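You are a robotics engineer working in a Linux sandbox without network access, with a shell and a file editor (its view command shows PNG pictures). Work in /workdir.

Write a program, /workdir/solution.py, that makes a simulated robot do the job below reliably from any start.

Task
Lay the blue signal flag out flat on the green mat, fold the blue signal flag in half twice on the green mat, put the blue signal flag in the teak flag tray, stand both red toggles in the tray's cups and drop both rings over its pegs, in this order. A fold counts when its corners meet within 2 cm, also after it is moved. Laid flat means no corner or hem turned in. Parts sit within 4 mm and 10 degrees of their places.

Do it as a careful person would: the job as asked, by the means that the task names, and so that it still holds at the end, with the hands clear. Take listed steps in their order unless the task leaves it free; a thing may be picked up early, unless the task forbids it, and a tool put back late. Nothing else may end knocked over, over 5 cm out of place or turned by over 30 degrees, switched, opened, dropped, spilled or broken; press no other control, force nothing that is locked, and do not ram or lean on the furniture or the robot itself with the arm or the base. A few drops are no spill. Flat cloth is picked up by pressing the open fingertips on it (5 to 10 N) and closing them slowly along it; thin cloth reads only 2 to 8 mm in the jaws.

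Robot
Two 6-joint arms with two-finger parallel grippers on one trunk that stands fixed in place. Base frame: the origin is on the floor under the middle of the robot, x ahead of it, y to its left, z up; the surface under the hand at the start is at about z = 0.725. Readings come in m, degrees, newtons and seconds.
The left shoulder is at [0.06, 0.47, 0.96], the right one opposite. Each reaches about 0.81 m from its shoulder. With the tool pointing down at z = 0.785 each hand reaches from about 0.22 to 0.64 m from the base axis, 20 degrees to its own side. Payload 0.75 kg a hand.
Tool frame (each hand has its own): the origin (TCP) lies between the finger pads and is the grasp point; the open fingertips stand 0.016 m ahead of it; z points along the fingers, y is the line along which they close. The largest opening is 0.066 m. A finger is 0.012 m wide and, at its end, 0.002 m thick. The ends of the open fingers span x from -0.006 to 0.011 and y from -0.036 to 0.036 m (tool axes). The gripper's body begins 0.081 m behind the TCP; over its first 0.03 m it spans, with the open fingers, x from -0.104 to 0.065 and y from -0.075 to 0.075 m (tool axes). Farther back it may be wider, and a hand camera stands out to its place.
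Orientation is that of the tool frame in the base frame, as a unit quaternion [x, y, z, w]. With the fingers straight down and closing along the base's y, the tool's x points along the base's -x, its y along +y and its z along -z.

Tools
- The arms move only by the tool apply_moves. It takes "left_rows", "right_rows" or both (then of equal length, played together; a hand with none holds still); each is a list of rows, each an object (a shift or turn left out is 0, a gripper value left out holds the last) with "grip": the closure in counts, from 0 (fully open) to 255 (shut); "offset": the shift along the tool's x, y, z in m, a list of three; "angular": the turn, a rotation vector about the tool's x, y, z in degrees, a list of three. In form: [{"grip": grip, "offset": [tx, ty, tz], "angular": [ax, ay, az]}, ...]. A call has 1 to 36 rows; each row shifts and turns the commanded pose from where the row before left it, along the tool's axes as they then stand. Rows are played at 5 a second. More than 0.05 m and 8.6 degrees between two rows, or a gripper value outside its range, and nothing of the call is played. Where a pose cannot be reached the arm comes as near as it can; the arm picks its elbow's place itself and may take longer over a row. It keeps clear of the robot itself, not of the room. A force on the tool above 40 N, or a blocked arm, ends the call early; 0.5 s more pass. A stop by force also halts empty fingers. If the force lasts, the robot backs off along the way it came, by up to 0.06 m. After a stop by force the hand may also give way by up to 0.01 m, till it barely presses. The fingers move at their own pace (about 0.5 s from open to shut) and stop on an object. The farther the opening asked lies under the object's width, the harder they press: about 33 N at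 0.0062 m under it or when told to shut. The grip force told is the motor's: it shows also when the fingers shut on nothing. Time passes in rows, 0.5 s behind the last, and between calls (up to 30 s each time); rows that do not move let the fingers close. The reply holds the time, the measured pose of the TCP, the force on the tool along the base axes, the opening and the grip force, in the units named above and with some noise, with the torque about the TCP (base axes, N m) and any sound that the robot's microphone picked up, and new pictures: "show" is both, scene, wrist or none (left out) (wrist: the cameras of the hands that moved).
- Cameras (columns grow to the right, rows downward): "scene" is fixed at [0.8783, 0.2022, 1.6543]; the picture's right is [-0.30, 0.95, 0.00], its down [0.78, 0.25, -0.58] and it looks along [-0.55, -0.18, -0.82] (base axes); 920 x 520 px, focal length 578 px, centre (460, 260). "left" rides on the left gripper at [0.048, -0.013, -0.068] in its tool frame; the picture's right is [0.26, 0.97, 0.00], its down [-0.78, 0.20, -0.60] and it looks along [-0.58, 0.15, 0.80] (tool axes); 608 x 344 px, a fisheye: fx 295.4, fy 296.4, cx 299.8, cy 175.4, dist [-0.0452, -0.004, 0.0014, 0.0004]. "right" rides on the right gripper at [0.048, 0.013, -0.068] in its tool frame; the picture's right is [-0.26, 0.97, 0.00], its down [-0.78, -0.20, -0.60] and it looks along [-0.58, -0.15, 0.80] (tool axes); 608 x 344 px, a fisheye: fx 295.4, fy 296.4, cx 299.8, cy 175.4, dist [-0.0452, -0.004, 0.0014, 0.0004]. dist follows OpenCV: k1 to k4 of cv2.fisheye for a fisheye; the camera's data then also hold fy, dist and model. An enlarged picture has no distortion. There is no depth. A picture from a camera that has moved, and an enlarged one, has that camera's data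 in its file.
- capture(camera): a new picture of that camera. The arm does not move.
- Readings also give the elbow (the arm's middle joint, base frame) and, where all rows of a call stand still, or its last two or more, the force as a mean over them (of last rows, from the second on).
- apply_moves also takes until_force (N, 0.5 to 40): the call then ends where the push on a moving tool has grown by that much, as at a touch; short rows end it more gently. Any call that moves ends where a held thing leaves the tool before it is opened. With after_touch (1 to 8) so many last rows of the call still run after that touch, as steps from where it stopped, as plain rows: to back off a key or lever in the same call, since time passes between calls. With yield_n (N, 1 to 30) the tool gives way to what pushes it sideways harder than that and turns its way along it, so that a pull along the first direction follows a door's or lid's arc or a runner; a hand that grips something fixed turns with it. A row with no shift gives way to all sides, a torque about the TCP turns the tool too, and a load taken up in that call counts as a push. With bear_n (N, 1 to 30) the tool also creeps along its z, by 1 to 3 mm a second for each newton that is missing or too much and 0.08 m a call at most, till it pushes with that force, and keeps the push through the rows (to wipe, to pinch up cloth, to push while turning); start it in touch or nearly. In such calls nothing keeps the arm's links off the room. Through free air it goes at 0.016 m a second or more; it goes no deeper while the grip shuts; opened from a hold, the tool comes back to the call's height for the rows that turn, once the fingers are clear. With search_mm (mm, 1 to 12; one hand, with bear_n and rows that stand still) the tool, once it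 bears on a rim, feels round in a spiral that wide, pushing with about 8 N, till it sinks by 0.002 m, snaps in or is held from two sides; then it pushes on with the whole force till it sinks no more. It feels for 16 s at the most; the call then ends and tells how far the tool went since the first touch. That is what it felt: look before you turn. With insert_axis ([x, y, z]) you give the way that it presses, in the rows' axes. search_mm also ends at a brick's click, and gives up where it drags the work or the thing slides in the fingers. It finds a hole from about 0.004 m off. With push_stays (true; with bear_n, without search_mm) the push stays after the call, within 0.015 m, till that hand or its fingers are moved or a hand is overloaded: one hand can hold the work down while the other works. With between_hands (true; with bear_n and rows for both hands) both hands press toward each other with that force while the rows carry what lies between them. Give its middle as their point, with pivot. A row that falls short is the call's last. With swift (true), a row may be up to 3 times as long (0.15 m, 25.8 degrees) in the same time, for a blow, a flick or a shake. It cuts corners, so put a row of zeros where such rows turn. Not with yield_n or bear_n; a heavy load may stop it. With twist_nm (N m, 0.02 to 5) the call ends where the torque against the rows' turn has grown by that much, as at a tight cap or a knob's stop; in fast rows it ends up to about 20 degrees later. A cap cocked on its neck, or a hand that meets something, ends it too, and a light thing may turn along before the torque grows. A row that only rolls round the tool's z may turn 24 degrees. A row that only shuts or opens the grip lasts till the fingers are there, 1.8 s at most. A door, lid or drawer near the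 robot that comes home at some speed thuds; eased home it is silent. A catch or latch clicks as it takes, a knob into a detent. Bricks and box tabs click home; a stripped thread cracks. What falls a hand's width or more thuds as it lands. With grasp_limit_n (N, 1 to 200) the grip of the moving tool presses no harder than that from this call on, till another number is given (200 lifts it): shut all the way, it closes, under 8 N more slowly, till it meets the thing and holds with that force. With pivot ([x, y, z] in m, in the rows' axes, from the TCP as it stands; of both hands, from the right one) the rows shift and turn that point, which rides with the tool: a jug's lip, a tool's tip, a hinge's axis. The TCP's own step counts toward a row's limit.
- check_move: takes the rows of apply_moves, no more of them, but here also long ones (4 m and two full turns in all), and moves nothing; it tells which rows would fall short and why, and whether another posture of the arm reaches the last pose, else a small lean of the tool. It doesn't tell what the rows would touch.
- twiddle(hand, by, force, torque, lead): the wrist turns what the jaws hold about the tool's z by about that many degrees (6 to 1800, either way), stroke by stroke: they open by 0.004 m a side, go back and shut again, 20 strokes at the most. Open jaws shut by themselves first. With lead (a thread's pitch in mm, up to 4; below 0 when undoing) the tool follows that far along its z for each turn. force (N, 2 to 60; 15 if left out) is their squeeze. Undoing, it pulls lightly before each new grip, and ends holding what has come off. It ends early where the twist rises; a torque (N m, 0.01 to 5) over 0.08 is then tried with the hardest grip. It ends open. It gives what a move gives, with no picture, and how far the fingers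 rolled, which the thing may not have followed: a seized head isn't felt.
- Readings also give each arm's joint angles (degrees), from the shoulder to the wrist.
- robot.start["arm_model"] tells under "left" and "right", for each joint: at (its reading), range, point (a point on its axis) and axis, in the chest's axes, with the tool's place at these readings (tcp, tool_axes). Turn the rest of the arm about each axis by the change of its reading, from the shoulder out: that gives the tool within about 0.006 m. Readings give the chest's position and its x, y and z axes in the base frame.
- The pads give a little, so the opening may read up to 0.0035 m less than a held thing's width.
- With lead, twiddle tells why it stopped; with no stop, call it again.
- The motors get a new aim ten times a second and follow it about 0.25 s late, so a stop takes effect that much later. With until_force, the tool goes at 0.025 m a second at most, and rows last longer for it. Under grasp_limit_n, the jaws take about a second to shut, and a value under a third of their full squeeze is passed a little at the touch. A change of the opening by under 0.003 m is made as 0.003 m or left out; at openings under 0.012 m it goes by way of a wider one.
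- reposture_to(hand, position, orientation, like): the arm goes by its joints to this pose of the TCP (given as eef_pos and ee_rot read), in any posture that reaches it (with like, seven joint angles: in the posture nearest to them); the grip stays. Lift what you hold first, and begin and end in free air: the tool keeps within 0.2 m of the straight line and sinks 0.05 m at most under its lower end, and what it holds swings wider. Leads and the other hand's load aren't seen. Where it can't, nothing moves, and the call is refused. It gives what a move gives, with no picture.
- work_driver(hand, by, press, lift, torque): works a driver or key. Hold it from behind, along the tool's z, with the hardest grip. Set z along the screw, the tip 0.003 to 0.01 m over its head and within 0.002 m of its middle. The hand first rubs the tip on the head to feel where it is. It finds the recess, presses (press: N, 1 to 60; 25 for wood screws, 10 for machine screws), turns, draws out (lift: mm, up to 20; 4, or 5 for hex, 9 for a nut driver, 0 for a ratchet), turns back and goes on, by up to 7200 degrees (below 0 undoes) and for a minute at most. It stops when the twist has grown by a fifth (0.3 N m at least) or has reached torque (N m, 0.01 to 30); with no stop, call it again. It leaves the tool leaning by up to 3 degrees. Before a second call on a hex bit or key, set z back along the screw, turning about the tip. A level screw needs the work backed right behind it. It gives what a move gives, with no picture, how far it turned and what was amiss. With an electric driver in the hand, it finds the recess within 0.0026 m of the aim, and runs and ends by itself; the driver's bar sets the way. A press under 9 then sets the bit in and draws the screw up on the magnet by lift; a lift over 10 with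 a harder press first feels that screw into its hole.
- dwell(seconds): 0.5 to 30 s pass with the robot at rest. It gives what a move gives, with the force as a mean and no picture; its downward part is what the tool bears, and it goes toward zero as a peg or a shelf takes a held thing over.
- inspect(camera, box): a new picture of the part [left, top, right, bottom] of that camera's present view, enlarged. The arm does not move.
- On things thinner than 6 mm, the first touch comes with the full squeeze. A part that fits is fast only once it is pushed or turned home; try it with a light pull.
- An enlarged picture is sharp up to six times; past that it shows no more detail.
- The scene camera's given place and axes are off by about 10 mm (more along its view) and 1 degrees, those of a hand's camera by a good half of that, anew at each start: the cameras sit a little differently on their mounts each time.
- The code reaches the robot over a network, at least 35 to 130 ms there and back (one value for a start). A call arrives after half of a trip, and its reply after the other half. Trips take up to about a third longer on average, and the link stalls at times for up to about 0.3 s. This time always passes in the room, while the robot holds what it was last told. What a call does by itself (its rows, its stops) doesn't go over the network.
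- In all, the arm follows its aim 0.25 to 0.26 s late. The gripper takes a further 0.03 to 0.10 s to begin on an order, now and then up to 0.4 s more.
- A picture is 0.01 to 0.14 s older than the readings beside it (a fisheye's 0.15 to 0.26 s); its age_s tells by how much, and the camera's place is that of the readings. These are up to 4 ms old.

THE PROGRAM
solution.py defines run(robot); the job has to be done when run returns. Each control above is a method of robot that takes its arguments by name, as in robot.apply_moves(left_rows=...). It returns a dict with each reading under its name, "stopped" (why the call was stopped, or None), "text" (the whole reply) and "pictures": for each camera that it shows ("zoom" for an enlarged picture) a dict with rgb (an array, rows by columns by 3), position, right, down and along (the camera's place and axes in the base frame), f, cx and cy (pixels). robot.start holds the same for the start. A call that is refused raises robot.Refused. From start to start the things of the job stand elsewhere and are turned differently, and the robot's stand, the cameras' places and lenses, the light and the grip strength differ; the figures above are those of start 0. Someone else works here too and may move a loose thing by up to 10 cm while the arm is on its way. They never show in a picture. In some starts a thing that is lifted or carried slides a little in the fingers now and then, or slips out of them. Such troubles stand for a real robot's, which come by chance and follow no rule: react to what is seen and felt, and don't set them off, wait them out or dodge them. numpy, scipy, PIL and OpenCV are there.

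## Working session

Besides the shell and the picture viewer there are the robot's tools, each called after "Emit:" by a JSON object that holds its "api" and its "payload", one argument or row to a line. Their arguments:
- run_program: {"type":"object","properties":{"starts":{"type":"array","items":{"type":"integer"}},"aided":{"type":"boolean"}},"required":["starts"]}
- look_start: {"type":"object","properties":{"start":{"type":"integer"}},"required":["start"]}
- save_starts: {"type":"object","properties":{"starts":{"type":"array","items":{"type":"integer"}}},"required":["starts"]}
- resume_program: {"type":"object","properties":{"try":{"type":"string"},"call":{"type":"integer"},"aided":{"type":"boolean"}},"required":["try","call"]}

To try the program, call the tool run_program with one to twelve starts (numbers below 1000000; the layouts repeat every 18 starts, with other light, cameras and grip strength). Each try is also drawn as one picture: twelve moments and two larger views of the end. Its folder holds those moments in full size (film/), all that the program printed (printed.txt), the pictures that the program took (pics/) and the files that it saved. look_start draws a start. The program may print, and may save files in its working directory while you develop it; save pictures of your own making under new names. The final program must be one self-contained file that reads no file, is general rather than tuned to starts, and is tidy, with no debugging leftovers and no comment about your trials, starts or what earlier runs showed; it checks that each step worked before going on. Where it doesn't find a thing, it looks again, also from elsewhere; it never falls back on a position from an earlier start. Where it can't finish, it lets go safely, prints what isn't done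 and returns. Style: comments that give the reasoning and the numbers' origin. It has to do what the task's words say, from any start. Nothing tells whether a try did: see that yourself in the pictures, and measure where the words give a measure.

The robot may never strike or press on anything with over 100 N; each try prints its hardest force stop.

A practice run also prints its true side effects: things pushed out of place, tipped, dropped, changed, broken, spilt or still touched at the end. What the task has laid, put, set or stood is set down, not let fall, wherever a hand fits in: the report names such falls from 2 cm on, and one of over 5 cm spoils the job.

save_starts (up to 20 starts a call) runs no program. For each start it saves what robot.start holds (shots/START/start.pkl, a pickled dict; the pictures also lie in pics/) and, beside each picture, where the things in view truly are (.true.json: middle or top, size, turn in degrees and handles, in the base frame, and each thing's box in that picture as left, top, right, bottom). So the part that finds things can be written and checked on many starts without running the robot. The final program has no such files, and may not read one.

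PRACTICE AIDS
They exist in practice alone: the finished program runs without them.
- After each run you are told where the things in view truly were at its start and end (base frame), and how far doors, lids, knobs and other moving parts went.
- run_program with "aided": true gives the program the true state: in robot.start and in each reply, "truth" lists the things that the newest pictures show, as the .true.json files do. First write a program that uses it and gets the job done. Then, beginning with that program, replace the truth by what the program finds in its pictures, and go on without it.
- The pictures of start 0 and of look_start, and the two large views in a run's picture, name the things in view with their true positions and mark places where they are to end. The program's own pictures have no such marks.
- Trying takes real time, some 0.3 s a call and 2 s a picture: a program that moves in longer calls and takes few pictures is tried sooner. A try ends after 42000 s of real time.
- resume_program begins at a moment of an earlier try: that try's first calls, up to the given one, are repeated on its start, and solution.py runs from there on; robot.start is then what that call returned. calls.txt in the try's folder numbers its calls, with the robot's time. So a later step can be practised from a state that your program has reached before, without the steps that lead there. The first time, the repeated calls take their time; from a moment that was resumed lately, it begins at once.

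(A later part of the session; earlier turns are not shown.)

```bash
cd /workdir; cat src/00_head.py src/10_geom.py src/20_arm.py
```

```text
"""Spread and fold the signal flag, stow it in the tray, then stow toggles and rings."""
import itertools

import cv2
import numpy as np
from scipy import ndimage
from scipy.optimize import least_squares
from scipy.spatial.transform import Rotation

TABLE = 0.725                      # height of the table top, from the job sheet
MAT = np.array([0.38, 0.46])       # the green mat, measured: depth and width
TIP = 0.016                        # the fingertips stand this far ahead of the TCP
JAW = 0.066                        # largest opening
UP = np.array([0.0, 0.0, 1.0])


class Trouble(Exception):
    """A step did not work and the program has no further way to try it."""
# ---------------------------------------------------------------- geometry

def unit(v):
    v = np.asarray(v, float)
    return v / (np.linalg.norm(v, axis=-1, keepdims=True) + 1e-12)


def turn(rotvec):
    return cv2.Rodrigues(np.asarray(rotvec, float))[0]


def rotvec(R):
    return Rotation.from_matrix(R).as_rotvec()


def frame(R, p):
    T = np.eye(4)
    T[:3, :3], T[:3, 3] = R, p
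    return T


def inverse(T):
    return frame(T[:3, :3].T, -T[:3, :3].T @ T[:3, 3])


def apply(T, points):
    return np.asarray(points, float) @ T[:3, :3].T + T[:3, 3]


def nudge(six):
    """A small rigid motion: rotation vector, then shift."""
    return frame(turn(six[:3]), six[3:])


def shifted(T, shift):
    return frame(T[:3, :3], T[:3, 3] + shift)


def between(A, B, s):
    """The pose a share s of the way from A to B."""
    R = A[:3, :3] @ turn(s * rotvec(A[:3, :3].T @ B[:3, :3]))
    return frame(R, (1 - s) * A[:3, 3] + s * B[:3, 3])


def heading(degrees):
    a = np.radians(degrees)
    return np.array([np.cos(a), np.sin(a), 0.0])


def bearing(v):
    return np.degrees(np.arctan2(v[1], v[0]))


def wrapped(degrees, period=360.0):
    return (degrees + period / 2) % period - period / 2


def at(xy, z):
    return np.array([xy[0], xy[1], z], float)


def attitude(yaw, lean=0.0, roll=0.0):
    """Tool axes for fingers that point down and lean toward the bearing yaw.

    The jaws close square to that bearing, and the hand camera looks along it.
    """
    fingers_down = np.diag([-1.0, 1.0, -1.0])
    return Rotation.from_euler("ZYX", [yaw, -lean, roll], degrees=True).as_matrix() @ fingers_down


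def tips_at(point, R):
    """The tool pose that puts the middle of the fingertips on a point."""
    return frame(R, np.asarray(point, float) - TIP * R[:, 2])


def tips_of(T):
    return T[:3, 3] + TIP * T[:3, 2]


# ---------------------------------------------------------------- pictures

class View:
    """A picture with its lens and the camera's calibrated pose."""

    def __init__(self, picture, owner, joints=None):
        self.rgb = (np.asarray(picture["rgb"]) * owner.balance).astype(np.float32)
        self.focal = np.array([picture["f"], picture.get("fy", picture["f"])])
        self.centre = np.array([picture["cx"], picture["cy"]]) - 0.5
        self.dist = picture["dist"] if picture.get("model") == "fisheye" else None
        u, _, v = np.linalg.svd(np.array([picture[k] for k in ("right", "down", "along")]).T)
        self.told = frame(u @ v, picture["position"])
        self.owner, self.joints = owner, joints
        self.place()

    def place(self):
        self.pose = self.owner.camera_pose(self.told, self.joints)
        self.eye = self.pose[:3, 3]

    def _bend(self, angle):
        return 1 + sum(k * angle ** (2 * i + 2) for i, k in enumerate(self.dist))

    def own_rays(self, pixels):
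        xy = (np.asarray(pixels, float) - self.centre) / self.focal
        if self.dist is None:
            return unit(np.concatenate([xy, np.ones_like(xy[..., :1])], -1))
        angle = bent = np.linalg.norm(xy, axis=-1, keepdims=True)
        for _ in range(8):
            angle = bent / self._bend(angle)
        return np.concatenate([unit(xy) * np.sin(angle), np.cos(angle)], -1)

    def rays(self, pixels):
        return self.own_rays(pixels) @ self.pose[:3, :3].T

    def on_level(self, pixels, z):
        d = self.rays(pixels)
        return self.eye + d * (z - self.eye[2]) / np.minimum(d[..., 2:], -1e-3)

    def pixels(self, points):
        c = apply(inverse(self.pose), points)
        if self.dist is None:
            return c[..., :2] / np.maximum(c[..., 2:], 1e-3) * self.focal + self.centre
        angle = np.arctan2(np.linalg.norm(c[..., :2], axis=-1, keepdims=True), c[..., 2:])
        return unit(c[..., :2]) * angle * self._bend(angle) * self.focal + self.centre

    def shows(self, points, margin=0):
        p = self.pixels(points)
        size = np.array(self.rgb.shape[1::-1])
        return np.all((p >= margin) & (p <= size - 1 - margin), axis=-1)


class Plan:
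    """A picture redrawn as seen from straight above, on the level z."""

    def __init__(self, view, middle, half, z, step=0.001):
        self.step, self.z = step, z
        self.origin = np.asarray(middle[:2], float) - half
        n = np.round(2 * np.broadcast_to(half, 2) / step).astype(int) + 1
        grid = np.stack(np.meshgrid(np.arange(n[0]), np.arange(n[1])), -1)
        self.points = self.world(grid)
        p = view.pixels(self.points).astype(np.float32)
        self.rgb = cv2.remap(view.rgb, p[..., 0], p[..., 1], cv2.INTER_LINEAR)

    def world(self, cells):
        xy = np.asarray(cells, float) * self.step + self.origin
        return np.concatenate([xy, np.full_like(xy[..., :1], self.z)], -1)

    def cells(self, points):
        return (np.asarray(points, float)[..., :2] - self.origin) / self.step


def sample(image, pixels):
    """Bilinear values of an image at pixel positions."""
    where = [pixels[..., 1], pixels[..., 0]]
    if image.ndim == 2:
        return ndimage.map_coordinates(image, where, order=1, mode="nearest")
    return np.stack([sample(image[..., k], pixels) for k in range(image.shape[2])], -1)


def smooth(rgb, sigma=1.0):
    return cv2.GaussianBlur(rgb.astype(np.float32), (0, 0), sigma)


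def edges(grey, least):
    """Sub-pixel edge points of a smooth image, with normals toward the brighter side."""
    gx, gy = cv2.Sobel(grey, cv2.CV_32F, 1, 0) / 8, cv2.Sobel(grey, cv2.CV_32F, 0, 1) / 8
    slope = np.hypot(gx, gy)
    v, u = np.nonzero(slope > least)
    p, n, here = np.c_[u, v].astype(float), unit(np.c_[gx[v, u], gy[v, u]]), slope[v, u]
    a, b = sample(slope, p - n), sample(slope, p + n)
    crest = (here >= a) & (here > b)
    p += n * (0.5 * (a - b) / np.minimum(a + b - 2 * here, -1e-6))[:, None]
    return p[crest], n[crest]


def blobs(mask, least=1):
    """The connected parts of a mask with at least so many pixels, largest first."""
    _, labels, stats, _ = cv2.connectedComponentsWithStats(mask.astype(np.uint8))
    area = stats[:, cv2.CC_STAT_AREA]
    return [labels == i for i in np.argsort(-area) if i > 0 and area[i] >= least]


def disc(radius):
    return cv2.getStructuringElement(cv2.MORPH_ELLIPSE, (2 * radius + 1, 2 * radius + 1))


def opened(mask, radius):
    return cv2.morphologyEx(mask.astype(np.uint8), cv2.MORPH_OPEN, disc(radius)) > 0


def closed(mask, radius):
    return cv2.morphologyEx(mask.astype(np.uint8), cv2.MORPH_CLOSE, disc(radius)) > 0


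def grown(mask, radius):
    return cv2.dilate(mask.astype(np.uint8), disc(radius)) > 0


def channels(rgb):
    return np.moveaxis(np.asarray(rgb, np.float32) + 1, -1, 0)


# Colours are told by ratios of the channels, which hold under any brightness.
def is_green(rgb):
    r, g, b = channels(rgb)
    return (g > 1.15 * r) & (g > 1.08 * b) & (g > 30)


def is_blue(rgb):
    r, g, b = channels(rgb)
    return (b > 1.9 * r) & (b > 1.5 * g) & (b > 40)


def is_red(rgb):
    r, g, b = channels(rgb)
    return (r > 2.0 * g) & (r > 1.8 * b) & (g < 1.45 * b + 6) & (r > 50)
# ---------------------------------------------------------------- arms and cameras

HAND = 0.2      # from the wrist's centre to the TCP, as in the arm model
# How far each joint trails its command through friction, measured in free air.
STICTION = np.radians([0.17, 0.9, 0.5, 0.3, 0.5, 0.35])
# The torque per radian of lead, from how far the hand gives under a known push.
STIFFNESS = np.array([200.0, 200.0, 170.0, 30.0, 45.0, 30.0])


class SceneCamera:
    name = "scene"

    def __init__(self):
        self.mount, self.balance = np.zeros(6), np.ones(3)

    def camera_pose(self, told, joints):
        return told @ nudge(self.mount)


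class Arm:
    """One arm: its kinematics, its calibration and the pose last commanded.

    The readings come from the motors, so the true pose is that of joints which
    stand off by small constant angles. All callers work in true poses.
    """

    def __init__(self, name, start):
        self.name, self.side = name, 1 if name == "left" else -1
        model = start["arm_model"][name]
        self.real = [j for j, axis in enumerate(model["axis"]) if np.any(axis)]
        chest = frame(np.array(start["chest axes"]).T, start["chest position"])
        self.axes = unit(np.array(model["axis"])[self.real] @ chest[:3, :3].T)
        self.points = apply(chest, np.array(model["point"])[self.real])
        self.zero = np.radians(model["at"])[self.real]
        self.limits = np.radians(model["range"])[self.real]
        u, _, v = np.linalg.svd(np.array(model["tool_axes"]).T)
        self.home = chest @ frame(u @ v, model["tcp"])
        self.shoulder = self.points[1]
        self.offsets, self.mount, self.balance = np.zeros(6), np.zeros(6), np.ones(3)
        self.joints = self.zero
        self.read(start)
        self.command, self.grip, self.push = self.joints, 0.0, np.zeros(3)

    def read(self, reply):
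        def get(key):
            return reply[f"{self.name}_{key}"]
        self.told = frame(Rotation.from_quat(get("ee_rot")).as_matrix(), get("eef_pos"))
        # The pose is read more finely than the joint angles, so these are refined from it.
        self.joints = self.solve(self.told, np.radians(get("joint angles"))[self.real])[0]
        self.width, self.force = get("grip_width"), np.array(get("ft_force"))

    def chain(self, q):
        """Tool pose, joint axes and a point on each axis at the joint angles q."""
        T, axes, points = np.eye(4), [], []
        for axis, point, angle in zip(self.axes, self.points, q - self.zero):
            axes.append(T[:3, :3] @ axis)
            points.append(T[:3, :3] @ point + T[:3, 3])
            R = turn(axis * angle)
            T = T @ frame(R, point - R @ point)
        return T @ self.home, np.array(axes), np.array(points)

    def solve(self, goal, q=None):
        """Joint angles for a tool pose by damped Newton steps, and whether they reach it."""
        q = np.array(self.joints if q is None else q)
        for _ in range(60):
            T, axes, points = self.chain(q)
            # The hand's length weighs turns against shifts.
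            miss = np.r_[goal[:3, 3] - T[:3, 3], HAND * rotvec(goal[:3, :3] @ T[:3, :3].T)]
            if np.linalg.norm(miss) < 5e-5:
                return q, True
            J = np.c_[np.cross(axes, T[:3, 3] - points), HAND * axes].T
            step = np.linalg.solve(J.T @ J + 1e-5 * np.eye(6), J.T @ miss)
            q = np.clip(q + step * min(1, 0.3 / np.abs(step).max()), *self.limits.T)
        return q, False

    def posture(self, goal):
        """The usual joint angles (elbow up, wrist bent down) for a pose, or None."""
        azimuth = self.outward(goal[:3, 3] - HAND * goal[:3, 2])
        roll = wrapped(bearing(goal[:3, 1]) - 90 - azimuth)
        q, reached = self.solve(goal, np.radians([-self.side * azimuth, 20, 100, 0, 60,
                                                  self.side * roll]))
        return q if reached else None

    def error(self, q):
        """What turns a pose as read at the joint angles q into the true one."""
        return self.chain(q + self.offsets)[0] @ inverse(self.chain(q)[0])

    def camera_pose(self, told, joints):
        return self.error(joints) @ told @ nudge(self.mount)

    @property
    def pose(self):
        return self.chain(self.joints + self.offsets)[0]

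    def outward(self, point):
        return bearing(np.asarray(point)[:2] - self.shoulder[:2])

    def stretch(self, goal):
        """Distance from shoulder to wrist; the arm is straight at 0.606 m."""
        return np.linalg.norm(goal[:3, 3] - HAND * goal[:3, 2] - self.shoulder)

    def line(self, goals, counts):
        """Joint angles (as read) along straight lines through true poses."""
        q, last, track = self.joints + self.offsets, self.pose, []
        for goal, n in zip(goals, counts):
            for i in range(n):
                q = self.solve(between(last, goal, (i + 1) / n), q)[0]
                track.append(q - self.offsets)
            last = goal
        return track

    def bend(self, q, force):
        """The lead of each joint that makes the fingertips push with this force."""
        T, axes, points = self.chain(q)
        return np.cross(axes, tips_of(T) - points) @ force / STIFFNESS

    def commands(self, track, push):
        """Joint commands for a track: each joint is led by as much as friction holds it back.

        The push of the fingertips changes to the new one over the first rows.
        """
        lead = self.command - self.joints - self.bend(self.joints, self.push)
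        last, out = self.joints, []
        for i, q in enumerate(track):
            lead = np.clip(lead + 6 * (q - last), -STICTION, STICTION)
            share = min(1, (i + 1) / min(len(track), 3))
            out.append(q + lead + self.bend(q, self.push + share * (push - self.push)))
            last = q
        self.push = push
        return out

    def reckon(self, track):
        """Correct the command, which the robot does not report, after a move in free air.

        Pressing and stops shift it, but a joint that has just moved trails it by its stiction.
        """
        lead = self.command - self.joints
        lately = track[-1] - track[max(len(track) - 4, 0)]
        lead = np.where(np.abs(lately) > 1.5 * STICTION, np.sign(lately) * STICTION, lead)
        self.command = self.joints + np.clip(lead, -2 * STICTION, 2 * STICTION)


class Rig:
    """Both arms and the three cameras behind the robot's calls."""

    def __init__(self, robot):
        self.robot = robot
        self.left, self.right = self.arms = [Arm(n, robot.start) for n in ("left", "right")]
        self.scene = SceneCamera()
        self.reply = robot.start

    def look(self, camera, box=None):
        if box is None:
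            picture = self.robot.capture(camera=camera.name)["pictures"][camera.name]
        else:
            box = [int(round(b)) for b in box]
            picture = self.robot.inspect(camera=camera.name, box=box)["pictures"]["zoom"]
        return View(picture, camera, getattr(camera, "joints", None))

    def play(self, commands, grips=None, **options):
        """Send each arm through its list of joint commands, one row each."""
        rows = {arm: [] for arm in commands}
        for k in range(len(next(iter(commands.values())))):
            ends = {arm: (arm.chain(arm.command)[0], arm.chain(c[k])[0]) for arm, c in commands.items()}
            # A row may shift by 0.05 m and turn by 8.6 degrees; swift ones by three times that.
            scale = 3 if options.get("swift") else 1
            n = max(count_rows(A, B, 0.049 * scale, 0.148 * scale) for A, B in ends.values())
            for arm, (A, B) in ends.items():
                arm.command = commands[arm][k]
                for i in range(n):
                    step = inverse(between(A, B, i / n)) @ between(A, B, (i + 1) / n)
                    rows[arm].append({"offset": step[:3, 3].round(6).tolist(),
                                      "angular": np.degrees(rotvec(step[:3, :3])).round(4).tolist()})
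                    if grips and arm in grips:
                        arm.grip = rows[arm][-1]["grip"] = float(grips[arm][k])
        for first in range(0, len(rows[arm]), 36):
            part = {a.name + "_rows": r[first:first + 36] for a, r in rows.items()}
            self.reply = self.robot.apply_moves(**part, **options)
            for arm in self.arms:
                arm.read(self.reply)
            if self.reply["stopped"]:
                for arm in commands:
                    arm.command = arm.joints
                break
        return self.reply

    def run(self, tracks, rest=0, free=True, jaws=None, push=None, **options):
        """Follow joint tracks, while the jaws go evenly to the given openings."""
        count = len(next(iter(tracks.values())))
        grips = {arm: np.linspace(arm.grip, 255 * (1 - width / JAW), count + 1)[1:]
                 for arm, width in (jaws or {}).items()}
        commands = {arm: arm.commands(track, push[arm] if push else np.zeros(3))
                    for arm, track in tracks.items()}
        starts = {arm: arm.joints for arm in tracks}
        reply = self.play({arm: c + c[-1:] * rest for arm, c in commands.items()},
                          {arm: np.r_[g, [g[-1]] * rest] for arm, g in grips.items()}, **options)
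        if free and not push and not reply["stopped"] and "bear_n" not in options:
            for arm, track in tracks.items():
                arm.reckon([starts[arm]] + track)
        return reply

    def move(self, paths, speed=0.15, **options):
        """Move on straight lines through true poses, the arms in step; speed is in m/s."""
        paths = {arm: p if isinstance(p, list) else [p] for arm, p in paths.items()}
        counts = np.max([[count_rows(A, B, speed / 5, 0.13) for A, B in zip([arm.pose] + p, p)]
                         for arm, p in paths.items()], axis=0)
        return self.run({arm: arm.line(p, counts) for arm, p in paths.items()}, **options)

    def settle(self, goals, within=0.001, tries=6, level=False):
        """Work off what is left between the hands and their goals; level: sideways only."""
        for _ in range(tries):
            commands = {}
            for arm, goal in goals.items():
                miss = (tips_of(goal) - tips_of(arm.pose)) * [1, 1, 0.3 if level else 1]
                twist = rotvec(goal[:3, :3] @ arm.pose[:3, :3].T)
                if np.linalg.norm(miss) > within or np.linalg.norm(twist) > 0.02:
                    step = arm.line([goal], [1])[0] - arm.joints
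                    lead = arm.command - arm.joints
                    # A joint that has to turn back is first freed of most of its old lead.
                    back = (np.abs(step) > 0.15 * STICTION) & (lead * np.sign(step) < 0.5 * STICTION)
                    lead = np.where(back, 0.5 * STICTION * np.sign(step), lead)
                    commands[arm] = [arm.joints + lead + step]
            if not commands:
                return True
            self.play(commands)
        return False

    def hold(self, arms, rows, jaws=None, **options):
        """Stand still for so many rows, while the jaws go to the given openings."""
        grips = {arm: np.linspace(arm.grip, 255 * (1 - width / JAW), rows + 1)[1:]
                 for arm, width in (jaws or {}).items()}
        return self.play({arm: [arm.command] * rows for arm in arms}, grips, **options)


def count_rows(A, B, shift, twist):
    """How many rows lead from one pose to another within these steps."""
    return int(np.ceil(max(np.linalg.norm(B[:3, 3] - A[:3, 3]) / shift,
                           np.linalg.norm(rotvec(A[:3, :3].T @ B[:3, :3])) / twist, 1)))
```

```bash
cd /workdir; cat src/25_clear.py src/30_calib.py dev/devtools.py dev/build.py dev/fake.py dev/mont.py; ls runs/013_start0 runs/013_start126
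```

```text
# ---------------------------------------------------------------- reach and clearance

PLATFORM = np.array([0.18, 0.835])     # front and top of the robot's own platform, as pictured
# The hand as boxes (low corner, high corner) in tool axes, measured in pictures:
# rail, body and wrist, stalk, the box on it, and the camera.
HAND_BOXES = np.array([
    [[-0.028, -0.076, -0.100], [0.028, 0.076, -0.074]],
    [[-0.030, -0.028, -0.225], [0.030, 0.028, -0.074]],
    [[-0.070, -0.020, -0.140], [-0.030, 0.020, -0.100]],
    [[-0.110, -0.026, -0.138], [-0.064, 0.026, -0.094]],
    [[0.028, -0.026, -0.094], [0.063, 0.026, -0.066]]])


def finger_points(opening):
    """Points along the edges of both fingers, which widen and thicken from tip to root."""
    return np.array([[0.0025 + sx * (0.006 + 0.022 * s), sy * (opening / 2 + t * (0.002 + 0.025 * s)),
                      TIP - 0.075 * s]
                     for s in np.linspace(0, 1, 9) for sx in (-1, 1) for sy in (-1, 1) for t in (0, 1)])


BODY_POINTS = np.array([low + share * (high - low) for low, high in HAND_BOXES
                        for share in itertools.product(np.linspace(0, 1, 4), repeat=3)])


def platform_gap(T):
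    p = apply(T, BODY_POINTS)
    return np.maximum(p[:, 0] - PLATFORM[0], p[:, 2] - PLATFORM[1]).min()


def hand_gap(A, B):
    """The least distance between the bodies of two hands."""
    def one_way(T):
        p = apply(T, BODY_POINTS)[:, None]
        out = np.maximum(HAND_BOXES[:, 0] - p, p - HAND_BOXES[:, 1])
        return np.linalg.norm(np.maximum(out, 0), axis=-1).min()
    return min(one_way(inverse(A) @ B), one_way(inverse(B) @ A))
# ---------------------------------------------------------------- calibration on the mat

# The corner of each open fingertip that is nearest to the hand camera, in tool axes.
TIP_CORNERS = np.array([[0.0085, -0.0334, TIP], [0.0085, 0.0334, TIP]])


class Mat:
    """The mat's rectangle: middle x, y and turn. Its axes are ahead and to the left."""

    def __init__(self, x, y, yaw):
        self.place = np.array([x, y, yaw], float)

    @property
    def pose(self):
        return frame(turn(UP * self.place[2]), at(self.place, TABLE))

    @property
    def corners(self):
        signs = np.array([[-1, -1], [1, -1], [1, 1], [-1, 1]])
        return apply(self.pose, np.c_[signs * MAT / 2, np.zeros(4)])


def find_mat(view):
    """The mat as the smallest rectangle round its green, or None."""
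    plan = Plan(view, (0.5, 0.0), np.array([0.35, 0.6]), TABLE, 0.003)
    rgb = smooth(plan.rgb)
    parts = blobs(closed(opened(is_green(rgb), 1) | is_blue(rgb), 3))
    if not parts:
        return None
    green = plan.points[parts[0] & is_green(rgb)][:, :2].astype(np.float32)
    if len(green) < 1000:
        return None
    middle, size, angle = cv2.minAreaRect(green)
    if np.abs(np.sort(size) - MAT).max() > 0.06:
        return None
    return Mat(*middle, np.radians(wrapped(angle + (90 if size[0] > size[1] else 0), 180)))


class MatEdges:
    """The points of one picture where green borders on the grey table."""

    def __init__(self, view):
        self.view = view
        rgb = smooth(view.rgb)
        p, n = edges(rgb[..., 0] + rgb[..., 2], 5)
        inside, outside = sample(rgb, p - 3.5 * n) + 1, sample(rgb, p + 3.5 * n) + 1
        # The table is 1.44 times as bright as the mat in green, and a further 1.23 and
        # 1.19 times in red and blue, whatever the camera's colour cast.
        gain = outside / inside
        gain[:, ::2] /= gain[:, 1:2]
        keep = np.all(np.abs(gain - [1.24, 1.46, 1.19]) < [0.11, 0.22, 0.08], axis=1)
        self.p, self.n, self.table = p[keep][::3], n[keep][::3], outside[keep][::3]
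        self.rays = view.own_rays(self.p)
        self.side = np.full(len(self.p), -1)

    def angles(self, corners):
        """The angle by which each point's ray misses each side of the mat."""
        a = apply(inverse(self.view.pose), corners)
        return self.rays @ unit(np.cross(a, np.roll(a, -1, 0))).T

    def match(self, corners, tolerance):
        """Give each point the side of the mat that it runs along, if it is near enough."""
        here, out, along = (self.view.on_level(self.p + d, TABLE)
                            for d in (0, self.n, self.n[:, ::-1] * [-1, 1]))
        sides = np.roll(corners, -1, 0) - corners
        reach = (here @ sides.T - np.sum(corners * sides, 1)) / np.sum(sides ** 2, 1)
        fits = ((np.abs(unit(along - here) @ unit(sides).T) > 0.93) & (np.abs(reach - 0.5) < 0.6)
                & ((out - here) @ np.cross(sides, UP).T > 0))
        miss = np.where(fits, np.abs(self.angles(corners)), np.inf)
        self.side = np.where(miss.min(1, initial=np.inf) < tolerance, miss.argmin(1), -1)

    def misses(self, corners):
        used = self.side >= 0
        return self.angles(corners)[used, self.side[used]] * 300       # in pixels of a hand camera


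def fit_line(points):
    """A line through 2-D points as (normal, offset)."""
    middle = points.mean(0)
    normal = np.linalg.svd(points - middle, full_matrices=False)[2][1]
    return normal, normal @ middle


def find_fingertips(views):
    """Pixels of the two fingertip corners, and the mask of the open fingers.

    Over pictures from several poses only the fingers stay black throughout.
    """
    value = smooth(np.max([v.rgb for v in views], axis=0).max(2), 0.8)
    dark, light = np.percentile(value, 15), np.percentile(value[:100, 200:400], 10)
    black = value < (dark + light) / 2
    rim, normal = edges(value, 8)
    rim = rim[sample(value, rim - 3 * normal) < (dark + light) / 2]
    tips = []
    # The fingers reach in from both sides; their corners are the extremes up and inward.
    for inward, columns in ((1, slice(120, 300)), (-1, slice(300, 490))):
        window = np.zeros_like(black)
        window[:, columns] = opened(black, 1)[:, columns]
        fingers = blobs(window, 2000)
        if not fingers:
            return None, black
        p = np.argwhere(fingers[0])[:, ::-1]
        way = unit([0.6 * inward, -1])
        corner = p[np.argmax(p @ way)]
        off = rim - corner
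        near = np.abs(np.linalg.norm(off, axis=1) - 9) < 5
        flank = off @ [way[1], -way[0]] > 0
        if min(np.sum(near & flank), np.sum(near & ~flank)) < 5:
            return None, black
        normals, offsets = zip(fit_line(rim[near & flank]), fit_line(rim[near & ~flank]))
        tips.append(np.linalg.solve(normals, offsets))
    return np.array(tips), black


def adjust(rig, mat, seen, fingertips):
    """Fit the mat's place, the joint offsets and the camera mounts to all that was seen."""
    # Each unknown with how far it is expected to be off (m and radians); the
    # figures for joints and mounts follow the robot's data sheet.
    hand_mount = [0.012] * 3 + [0.006] * 3
    unknowns = [(mat, "place", [1.0] * 3), (rig.scene, "mount", [0.02] * 3 + [0.012] * 3)]
    for arm in rig.arms:
        unknowns += [(arm, "offsets", [0.015] * 3 + [0.04] * 3), (arm, "mount", hand_mount)]
    spread = np.concatenate([s for _, _, s in unknowns])
    guess = np.r_[mat.place, np.zeros(len(spread) - 3)]

    def misses(x):
        rest = x * spread + guess
        for owner, name, s in unknowns:
            setattr(owner, name, rest[:len(s)])
            rest = rest[len(s):]
        corners, out = mat.corners, [x]
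        for e in seen:
            e.view.place()
            # Play in the joints moves a whole picture, so its points count as a few only.
            out.append(e.misses(corners) * 0.5)
        for view, tool, pixels in fingertips:
            camera = inverse(tool) @ view.told @ nudge(view.owner.mount)
            ahead = unit(apply(inverse(camera), TIP_CORNERS))
            out.append(np.tile((ahead - view.own_rays(pixels)).ravel() * 300, 4))
        return np.concatenate(out)

    x = (np.concatenate([getattr(o, n) for o, n, _ in unknowns]) - guess) / spread
    for tolerance in (0.16, 0.06, 0.02, 0.008):
        misses(x)
        for e in seen:
            e.match(mat.corners, tolerance)
        x = least_squares(misses, x, loss="soft_l1", x_scale="jac", max_nfev=12).x
    misses(x)


# Poses from which the left hand looks at the mat (the right one mirrors them):
# x, y from the mat's middle line, z, yaw, lean, roll. They differ in every joint,
# so that each joint's offset shows, and they span the places where the hand works.
CALIBRATION_POSES = [
    (0.32, 0.17, 1.00, -10, -15, 0),
    (0.29, 0.16, 0.85, 20, -5, -15),
    (0.30, 0.20, 0.84, -40, 20, 5),
    (0.42, 0.18, 0.85, -125, 0, 0),
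    (0.42, 0.21, 0.96, -95, -10, -10),
    (0.45, 0.36, 0.90, -115, 5, 15),
    (0.30, 0.38, 0.85, -65, 10, -10),
]


def calibrate(rig):
    """Find the mat, and with it the true poses of both hands and of all cameras."""
    scene = View(rig.robot.start["pictures"]["scene"], rig.scene)
    mat = find_mat(scene)
    seen, fingertips = [MatEdges(scene)], []
    for x, y, z, yaw, lean, roll in CALIBRATION_POSES:
        poses = {arm: frame(attitude(arm.side * yaw, lean, arm.side * roll),
                            [x, mat.place[1] + arm.side * y, z]) for arm in rig.arms}
        reply = rig.move(poses, 0.23, rest=2, show="wrist")
        seen += [MatEdges(View(reply["pictures"][arm.name], arm, arm.joints)) for arm in rig.arms]
    for arm in rig.arms:
        views = [e.view for e in seen if e.view.owner is arm]
        pixels, arm.fingers = find_fingertips(views)
        fingertips.append((views[-1], arm.told, pixels))
    adjust(rig, mat, seen, fingertips)
    for camera in [rig.scene] + rig.arms:
        table = np.vstack([e.table[e.side >= 0] for e in seen if e.view.owner is camera])
        camera.balance = np.median(table[:, 1:2] / table, axis=0)
    return mat
import pickle, os, time, traceback
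np.set_printoptions(suppress=True,linewidth=200,precision=4)
_f=open("log.txt","w")
def log(*a):
    _f.write(" ".join(str(i) for i in a)+"\n"); _f.flush()
def thing(r,name): return [t for t in r.get('truth',[]) if t['name']==name]
def logflag(rig,tag=''):
    f=thing(rig.reply,'blue signal flag')
    if f: f=f[0]; log('   flag',tag,f['own_corners'],'open',f['lies_open'],'top',f['top_z'])
    return f
def logarm(rig,tag,goals=None):
    for a in goals or rig.arms:
        log(f"{tag:9s}{a.name[0]} t{rig.reply['t']:.1f} tip",tips_of(a.pose).round(4),'err',((tips_of(a.pose)-tips_of(goals[a]))*1000).round(1) if goals else '','F',a.force,'w',a.width,rig.reply[a.name+'_grasp_force'],rig.reply['stopped'] or '')
def save_cal(rig,mat,name='cal.pkl'):
    pickle.dump(dict(bal=[c.balance for c in [rig.scene]+rig.arms],fingers=[a.fingers for a in rig.arms],mat=mat.place,scene=rig.scene.mount,arms={a.name:(a.offsets,a.mount,a.command,a.grip) for a in rig.arms}),open(name,'wb'))
def load_cal(rig,name,cmd=False):
    d=pickle.load(open(name,'rb')); rig.scene.mount=d['scene']
    for c,b in zip([rig.scene]+rig.arms,d['bal']): c.balance=b
    for a,f in zip(rig.arms,d['fingers']): a.fingers=f
    for a in rig.arms:
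        a.offsets,a.mount=d['arms'][a.name][:2]
        if cmd: a.command,a.grip=d['arms'][a.name][2:]
    return Mat(*d['mat'])

_n=[0]
def snap(rig,tag,c=(0.42,0.02),half=0.26,z=TABLE):
    P=rig.scene_view.pixels(np.array([[c[0]+a*half*0.8,c[1]+b*half,z] for a in(-1,1) for b in(-1,1)]))
    v=rig.look(rig.scene,np.r_[np.maximum(P.min(0),0),np.minimum(P.max(0),[919,519])])
    keep(v,tag); return v
def keep(v,tag):
    _n[0]+=1; cv2.imwrite(f's{_n[0]:02d}_{tag}.jpg',np.clip(v.rgb[...,::-1],0,255).astype(np.uint8))
START=int(os.getcwd().split('start')[-1].split('_')[0])
"""build.py [experiment.py]: solution.py = src/*.py (+ dev helpers + experiment)"""
import sys,glob
s='\n\n'.join(open(f).read() for f in sorted(glob.glob('/workdir/src/*.py')))
open('/workdir/dev/sol.py','w').write(s)
if len(sys.argv)>1: s+='\n\n'+open('/workdir/dev/devtools.py').read()+'\n\n'+'\n\n'.join(open(f).read() for f in sys.argv[1:])
open('/workdir/solution.py','w').write(s)
compile(s,'solution.py','exec')
"""A kinematic stand-in for syntax/reach checks: replays pictures, moves perfectly."""
import pickle,sys,os,numpy as np,json
from scipy.spatial.transform import Rotation as Rot
class Fake:
    class Refused(Exception): pass
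    def __init__(s,start):
        s.start=pickle.load(open(f'/workdir/shots/{start}/start.pkl','rb')); s.start['truth']=json.load(open(f'/workdir/shots/{start}/pics/000_scene.true.json'))['things']; s.r=dict(s.start)
    def apply_moves(s,**k):
        r=dict(s.r)
        for h in('left','right'):
            p=np.array(r[h+'_eef_pos']);R=Rot.from_quat(r[h+'_ee_rot']);rows=k.get(h+'_rows',[]); assert len(rows)<=36
            for w in rows:
                assert np.linalg.norm(w['offset'])<=0.05*(3 if k.get('swift') else 1) and np.linalg.norm(w['angular'])<=8.6*(3 if k.get('swift') else 1) and 0<=w.get('grip',0)<=255,w
                p=p+R.apply(w['offset']);R=R*Rot.from_rotvec(w['angular'],degrees=True); r['t']+=0.2/len([x for x in k if x.endswith('rows')])
                a=s.arms[h]; q,ok=a.solve(s.S.frame(R.as_matrix(),p),np.radians(r[h+'_joint angles'])[a.real]); 
                if not ok: print('unreachable',h,p)
                J=np.zeros(7);J[a.real]=np.degrees(q);r[h+'_joint angles']=J
                if 'grip' in w: r[h+'_grip_width']=0.066*(1-w['grip']/255)
            r[h+'_eef_pos']=p;r[h+'_ee_rot']=R.as_quat(); r[h+'_ft_force']=[0,0,s.arms[h].felt]
        r['t']+=0.5; s.r=r; return r
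    def capture(s,camera): return s.r
    def inspect(s,camera,box): return {'pictures':{'zoom':s.start['pictures'][camera]}}
if __name__=='__main__':
    st=int(sys.argv[1]); d=f'/tmp/fake_start{st}'; os.makedirs(d,exist_ok=True); os.chdir(d); sys.path.insert(0,'/workdir')
    import solution as S
    f=Fake(st%18); f.S=S; f.arms={h:S.Arm(h,f.start) for h in('left','right')}
    for a in f.arms.values(): a.felt=0
    S.STIFFNESS=S.STIFFNESS*1e4; S.STICTION=S.STICTION*1e-3; S.bear=lambda *a:None
    def cal(rig):
        for a in rig.arms: a.fingers=None
        return S.Mat(*f.start['truth'][1]['top'][:2],0)
    S.FAKE=True; S.calibrate=cal; S.load_cal=lambda rig,*a,**k: cal(rig); S.run(f); print('t',f.r['t'])
import sys, cv2, numpy as np
def mont(ims, cols=2, w=None, out='/workdir/dev/m.png', labels=None):
    ims=[cv2.imread(i) if isinstance(i,str) else i for i in ims]
    w=w or max(i.shape[1] for i in ims)
    ims=[cv2.resize(i,(w,int(i.shape[0]*w/i.shape[1])),interpolation=cv2.INTER_AREA if w<i.shape[1] else cv2.INTER_CUBIC) for i in ims]
    if labels:
        for i,l in zip(ims,labels): cv2.putText(i,str(l),(4,16),0,0.5,(0,0,0),3); cv2.putText(i,str(l),(4,16),0,0.5,(0,255,255),1)
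    rows=[]
    for k in range(0,len(ims),cols):
        r=ims[k:k+cols]; h=max(i.shape[0] for i in r)
        r=[np.pad(i,((0,h-i.shape[0]),(0,0),(0,0))) for i in r]
        r+= [np.zeros_like(r[0])]*(cols-len(r))
        rows.append(np.hstack(r))
    cv2.imwrite(out,np.vstack(rows))
if __name__=='__main__':
    import os
    mont(sys.argv[3:],int(sys.argv[1]),int(sys.argv[2]),labels=[os.path.basename(a)[:-4] for a in sys.argv[3:]])
runs/013_start0:
calls.txt
film
film.png
log.txt
pics
printed.txt
s01_fold1.jpg
s02_badl.jpg
s03_badl.jpg
s04_badl.jpg
s05_shut2l.jpg
s06_shut2r.jpg
s07_fold2r.jpg
s08_shut3r.jpg
s09_mid.jpg
s10_trayr.jpg
solution.py
views.pkl

runs/013_start126:
calls.txt
film
film.png
log.txt
pics
printed.txt
s01_fold1.jpg
s02_badr.jpg
s03_badr.jpg
s04_badr.jpg
s05_shut2l.jpg
s06_shut2r.jpg
s07_fold2r.jpg
s08_shut3r.jpg
s09_mid.jpg
s10_trayr.jpg
solution.py
views.pkl
```

```bash
cd /workdir; sed -n '/GAPS FOLD1/,/GAPS FOLD2/p' runs/013_start0/log.txt | cut -c1-230 | head -70; python3 dev/mont.py 3 600 runs/013_start0/s01_fold1.jpg runs/013_start0/s02_badl.jpg runs/013_start0/s06_shut2r.jpg runs/013_start126/s01_fold1.jpg runs/013_start126/s02_badr.jpg runs/013_start126/s05_shut2l.jpg runs/013_start144/s01_fold1.jpg runs/013_start144/s02_badr.jpg runs/013_start144/s05_shut2l.jpg
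```

```text
   GAPS FOLD1 t 37.3 [[0.455, 0.2, 0.728], [0.435, -0.179, 0.725], [0.423, -0.177, 0.726], [0.442, 0.193, 0.741]] open 0.43 top 0.745 | 03 [-13.  -7.  13.] 12 [-12.   2.   1.] 01 [ -20. -379.   -3.] max 380.0
plat [np.float64(0.02481505881252033), np.float64(0.027271730922525328)]
   reach pinch2 r 0.587(-8,69,61)p165
   reach pinch2 l 0.472(-49,43,105)p28
   handgap [17]
down     r t45.7 tip [0.4258 0.0118 0.7379] err [-0.2 -0.2 -0.4] F [0.8 1.8 1.3] w 0.0659 0.0 
down     l t45.7 tip [0.3233 0.0173 0.7404] err [ 1.1 -0.1 -1.3] F [-1.5  4.4  2.2] w 0.0655 0.1 
touch    r t46.8 tip [0.4278 0.0126 0.7277] err [1.7 0.6 1.4] F [-5.9 -8.4  2.5] w 0.0659 0.1 
touch    l t46.8 tip [0.3231 0.0161 0.7295] err [ 1.  -1.3 -0.1] F [-0.5  3.6  2.5] w 0.0655 0.0 
   felt [np.float64(14.7), np.float64(13.8)] [10, 10]
bear     r t48.0 tip [0.4281 0.0128 0.7268] err [2.1 0.8 0.5] F [ 4.5  4.4 16.7] w 0.0659 0.0 
bear     l t48.0 tip [0.3232 0.0159 0.7291] err [ 1.1 -1.5 -0.5] F [ 0.8  3.6 15.8] w 0.0655 0.0 
   stroke [0.066] ['r -0.06 z1.8 F17 w65.9', 'l -0.04 z4.0 F17 w65.4'] 
   stroke [0.06] ['r 0.05 z2.0 F15 w60.2', 'l 0.03 z4.0 F18 w62.3'] 
   stroke [0.053] ['r -0.31 z1.9 F17 w53.6', 'l 0.03 z4.0 F18 w56.0'] 
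   stroke [0.043] ['r 0.04 z1.8 F16 w42.0', 'l -0.02 z3.8 F20 w45.4'] 
   stroke [0.03, 0.016, 0, 0] ['r -0.42 z1.9 F16 w3.0', 'l 0.10 z3.8 F21 w0.0'] 
   GAPS shut t 58.7 [[0.457, 0.166, 0.727], [0.455, -0.139, 0.725], [0.446, -0.137, 0.726], [0.443, 0.162, 0.74]] open 0.35 top 0.76 | 03 [-14.  -4.  13.] 12 [-9.  2.  1.] 01 [  -2. -305.   -2.] max 305.0
   PINCH 2 0 r w 0.003 d [155. 146.]
   PINCH 2 0 l w 0.0 d [155. 146.]
   stroke [0.014, 0.028, 0.04, 0.052, 0.066] ['l -1.38 z5.0 F12 w64.4'] 
   GAPS undone t 62.7 [[0.457, 0.166, 0.728], [0.457, -0.138, 0.725], [0.446, -0.137, 0.726], [0.443, 0.162, 0.74]] open 0.35 top 0.759 | 03 [-14.  -4.  12.] 12 [-11.   1.   1.] 01 [   0. -304.   -3.] max 304.0
down     l t64.6 tip [0.3222 0.0167 0.7459] err [ 0.  -0.7  4.3] F [-1.4  4.2  2.8] w 0.0659 0.0 
touch    l t67.9 tip [0.3219 0.016  0.7336] err [-0.3 -1.4  4. ] F [-0.9  5.4  1.8] w 0.0659 0.1 
   felt [np.float64(8.5)] [10]
bear     l t69.1 tip [0.3197 0.0166 0.7291] err [-2.5 -0.9 -0.5] F [-0.4 -2.4 10.5] w 0.0657 0.0 
   stroke [0.066] ['l 0.06 z3.9 F10 w65.2'] 
   stroke [0.06] ['l -0.01 z3.8 F16 w61.7'] 
   stroke [0.053] ['l -0.03 z3.7 F17 w54.9'] 
   stroke [0.043] ['l 0.04 z3.6 F16 w45.2'] 
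   stroke [0.03, 0.016, 0, 0] ['l -0.02 z3.7 F15 w0.0'] 
   GAPS shut t 75.1 [[0.457, 0.166, 0.727], [0.457, -0.137, 0.725], [0.447, -0.137, 0.726], [0.443, 0.161, 0.74]] open 0.35 top 0.759 | 03 [-14.  -5.  13.] 12 [-10.   0.   1.] 01 [   0. -303.   -2.] max 303.0
   PINCH 2 1 r w 0.003 d [155. 145.]
   PINCH 2 1 l w 0.0 d [153. 147.]
   stroke [0.014, 0.028, 0.04, 0.052, 0.066] ['l -0.93 z3.9 F9 w64.8'] 
   GAPS undone t 79.1 [[0.457, 0.166, 0.728], [0.458, -0.137, 0.725], [0.448, -0.136, 0.726], [0.443, 0.161, 0.74]] open 0.35 top 0.759 | 03 [-14.  -5.  12.] 12 [-10.   1.   1.] 01 [   1. -303.   -3.] max 303.0
down     l t81.2 tip [0.3238 0.0138 0.7479] err [ 1.7 -3.7  6.3] F [-0.1  1.   1.9] w 0.0659 0.2 
touch    l t83.1 tip [0.3232 0.0142 0.7365] err [ 1.  -3.2  6.9] F [-1.3  3.7  2.4] w 0.0659 0.0 
   felt [np.float64(3.3)] [10]
   felt [np.float64(11.1)] [np.float64(13.4)]
bear     l t85.5 tip [0.3191 0.0186 0.7291] err [-3.   1.1 -0.5] F [ 3.7 -7.  13.1] w 0.0655 0.0 
   stroke [0.066] ['l -0.02 z3.8 F11 w65.0'] 
   stroke [0.06] ['l -0.03 z3.6 F16 w61.2'] 
   stroke [0.053] ['l 0.07 z3.5 F15 w55.5'] 
   stroke [0.043] ['l 0.03 z3.7 F19 w46.2'] 
   stroke [0.03, 0.016, 0, 0] ['l 0.11 z3.5 F21 w0.0'] 
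   GAPS shut t 90.8 [[0.457, 0.166, 0.727], [0.458, -0.137, 0.725], [0.448, -0.136, 0.726], [0.443, 0.161, 0.74]] open 0.35 top 0.759 | 03 [-14.  -5.  13.] 12 [-10.   1.   1.] 01 [   1. -303.   -2.] max 303.0
   PINCH 2 2 r w 0.0029 d [155. 144.]
   PINCH 2 2 l w 0.0 d [149. 150.]
   stroke [0.014, 0.028, 0.04, 0.052, 0.066] ['l -1.43 z4.1 F11 w64.2'] 
   GAPS undone t 94.8 [[0.457, 0.166, 0.728], [0.459, -0.137, 0.725], [0.448, -0.136, 0.726], [0.443, 0.161, 0.74]] open 0.35 top 0.759 | 03 [-14.  -5.  12.] 12 [-11.   1.   1.] 01 [   2. -303.   -3.] max 303.0
   reach f2 r 0.587(-8,73,60)p165 0.559(-8,77,57)p161 0.552(-7,74,75)p171 0.541(-10,70,95)p171 0.534(-15,68,118)p163 0.539(-22,71,141)p163
   reach f2 l 0.469(-45,46,101)p28 0.532(-34,66,84)p89 0.501(-34,54,62)p97 0.477(-30,41,37)p98 0.465(-18,31,3)p111 0.472(8,27,-46)p148
   handgap [17, 17, 17, 17, 17, 17]
   GAPS swung t 99.8 [[0.504, -0.029, 0.728], [0.495, -0.102, 0.725], [0.495, -0.166, 0.787], [0.524, -0.135, 0.785]] open 0.14 top 0.913 | 03 [  20. -106.   57.] 12 [  0. -64.  62.] 01 [ -9. -73.  -3.] max 149.0
None
   reach start r 0.592(-25,76,135)p247
   reach start l 0.509(9,27,-56)p225
   handgap [17]
   REL hang       x0.542 h170,174 back [10. 11. 23. 73.] across [  -4.  -59. -130.  -80.] z [ 0.  0. 51. 49.] 
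   reach fling r 0.544(-18,71,140)p163 0.484(-8,62,144)p65 0.481(-7,59,144)p59 0.479(-7,58,144)p56
   reach fling l 0.465(18,25,-53)p149 0.418(47,17,-69)p45 0.417(58,16,-79)p40 0.416(63,15,-84)p35
   handgap [17, 17, 17, 17]
   REL L2         x0.312 h15,14 back [212. 202.  65. 122.] across [  -4.  -57. -174. -124.] z [ 5. 12.  2.  8.] 
   GAPS L2 t 103.7 [[0.517, -0.017, 0.73], [0.515, -0.071, 0.737], [0.397, -0.207, 0.727], [0.446, -0.149, 0.733]] open 0.27 top 0.765 | 03 [ -71. -132.    3.] 12 [-118. -136.  -10.] 01 [ -2. -54.   7.] max 225.0
   GAPS FOLD2 t 106.7 [[0.516, -0.019, 0.728], [0.515, -0.071, 0.737], [0.399, -0.208, 0.727], [0.444, -0.151, 0.736]] open 0.28 top 0.765 | 03 [ -72. -132.    8.] 12 [-116. -137.  -10.] 01 [ -1. -52.   9.] max 222.0
```

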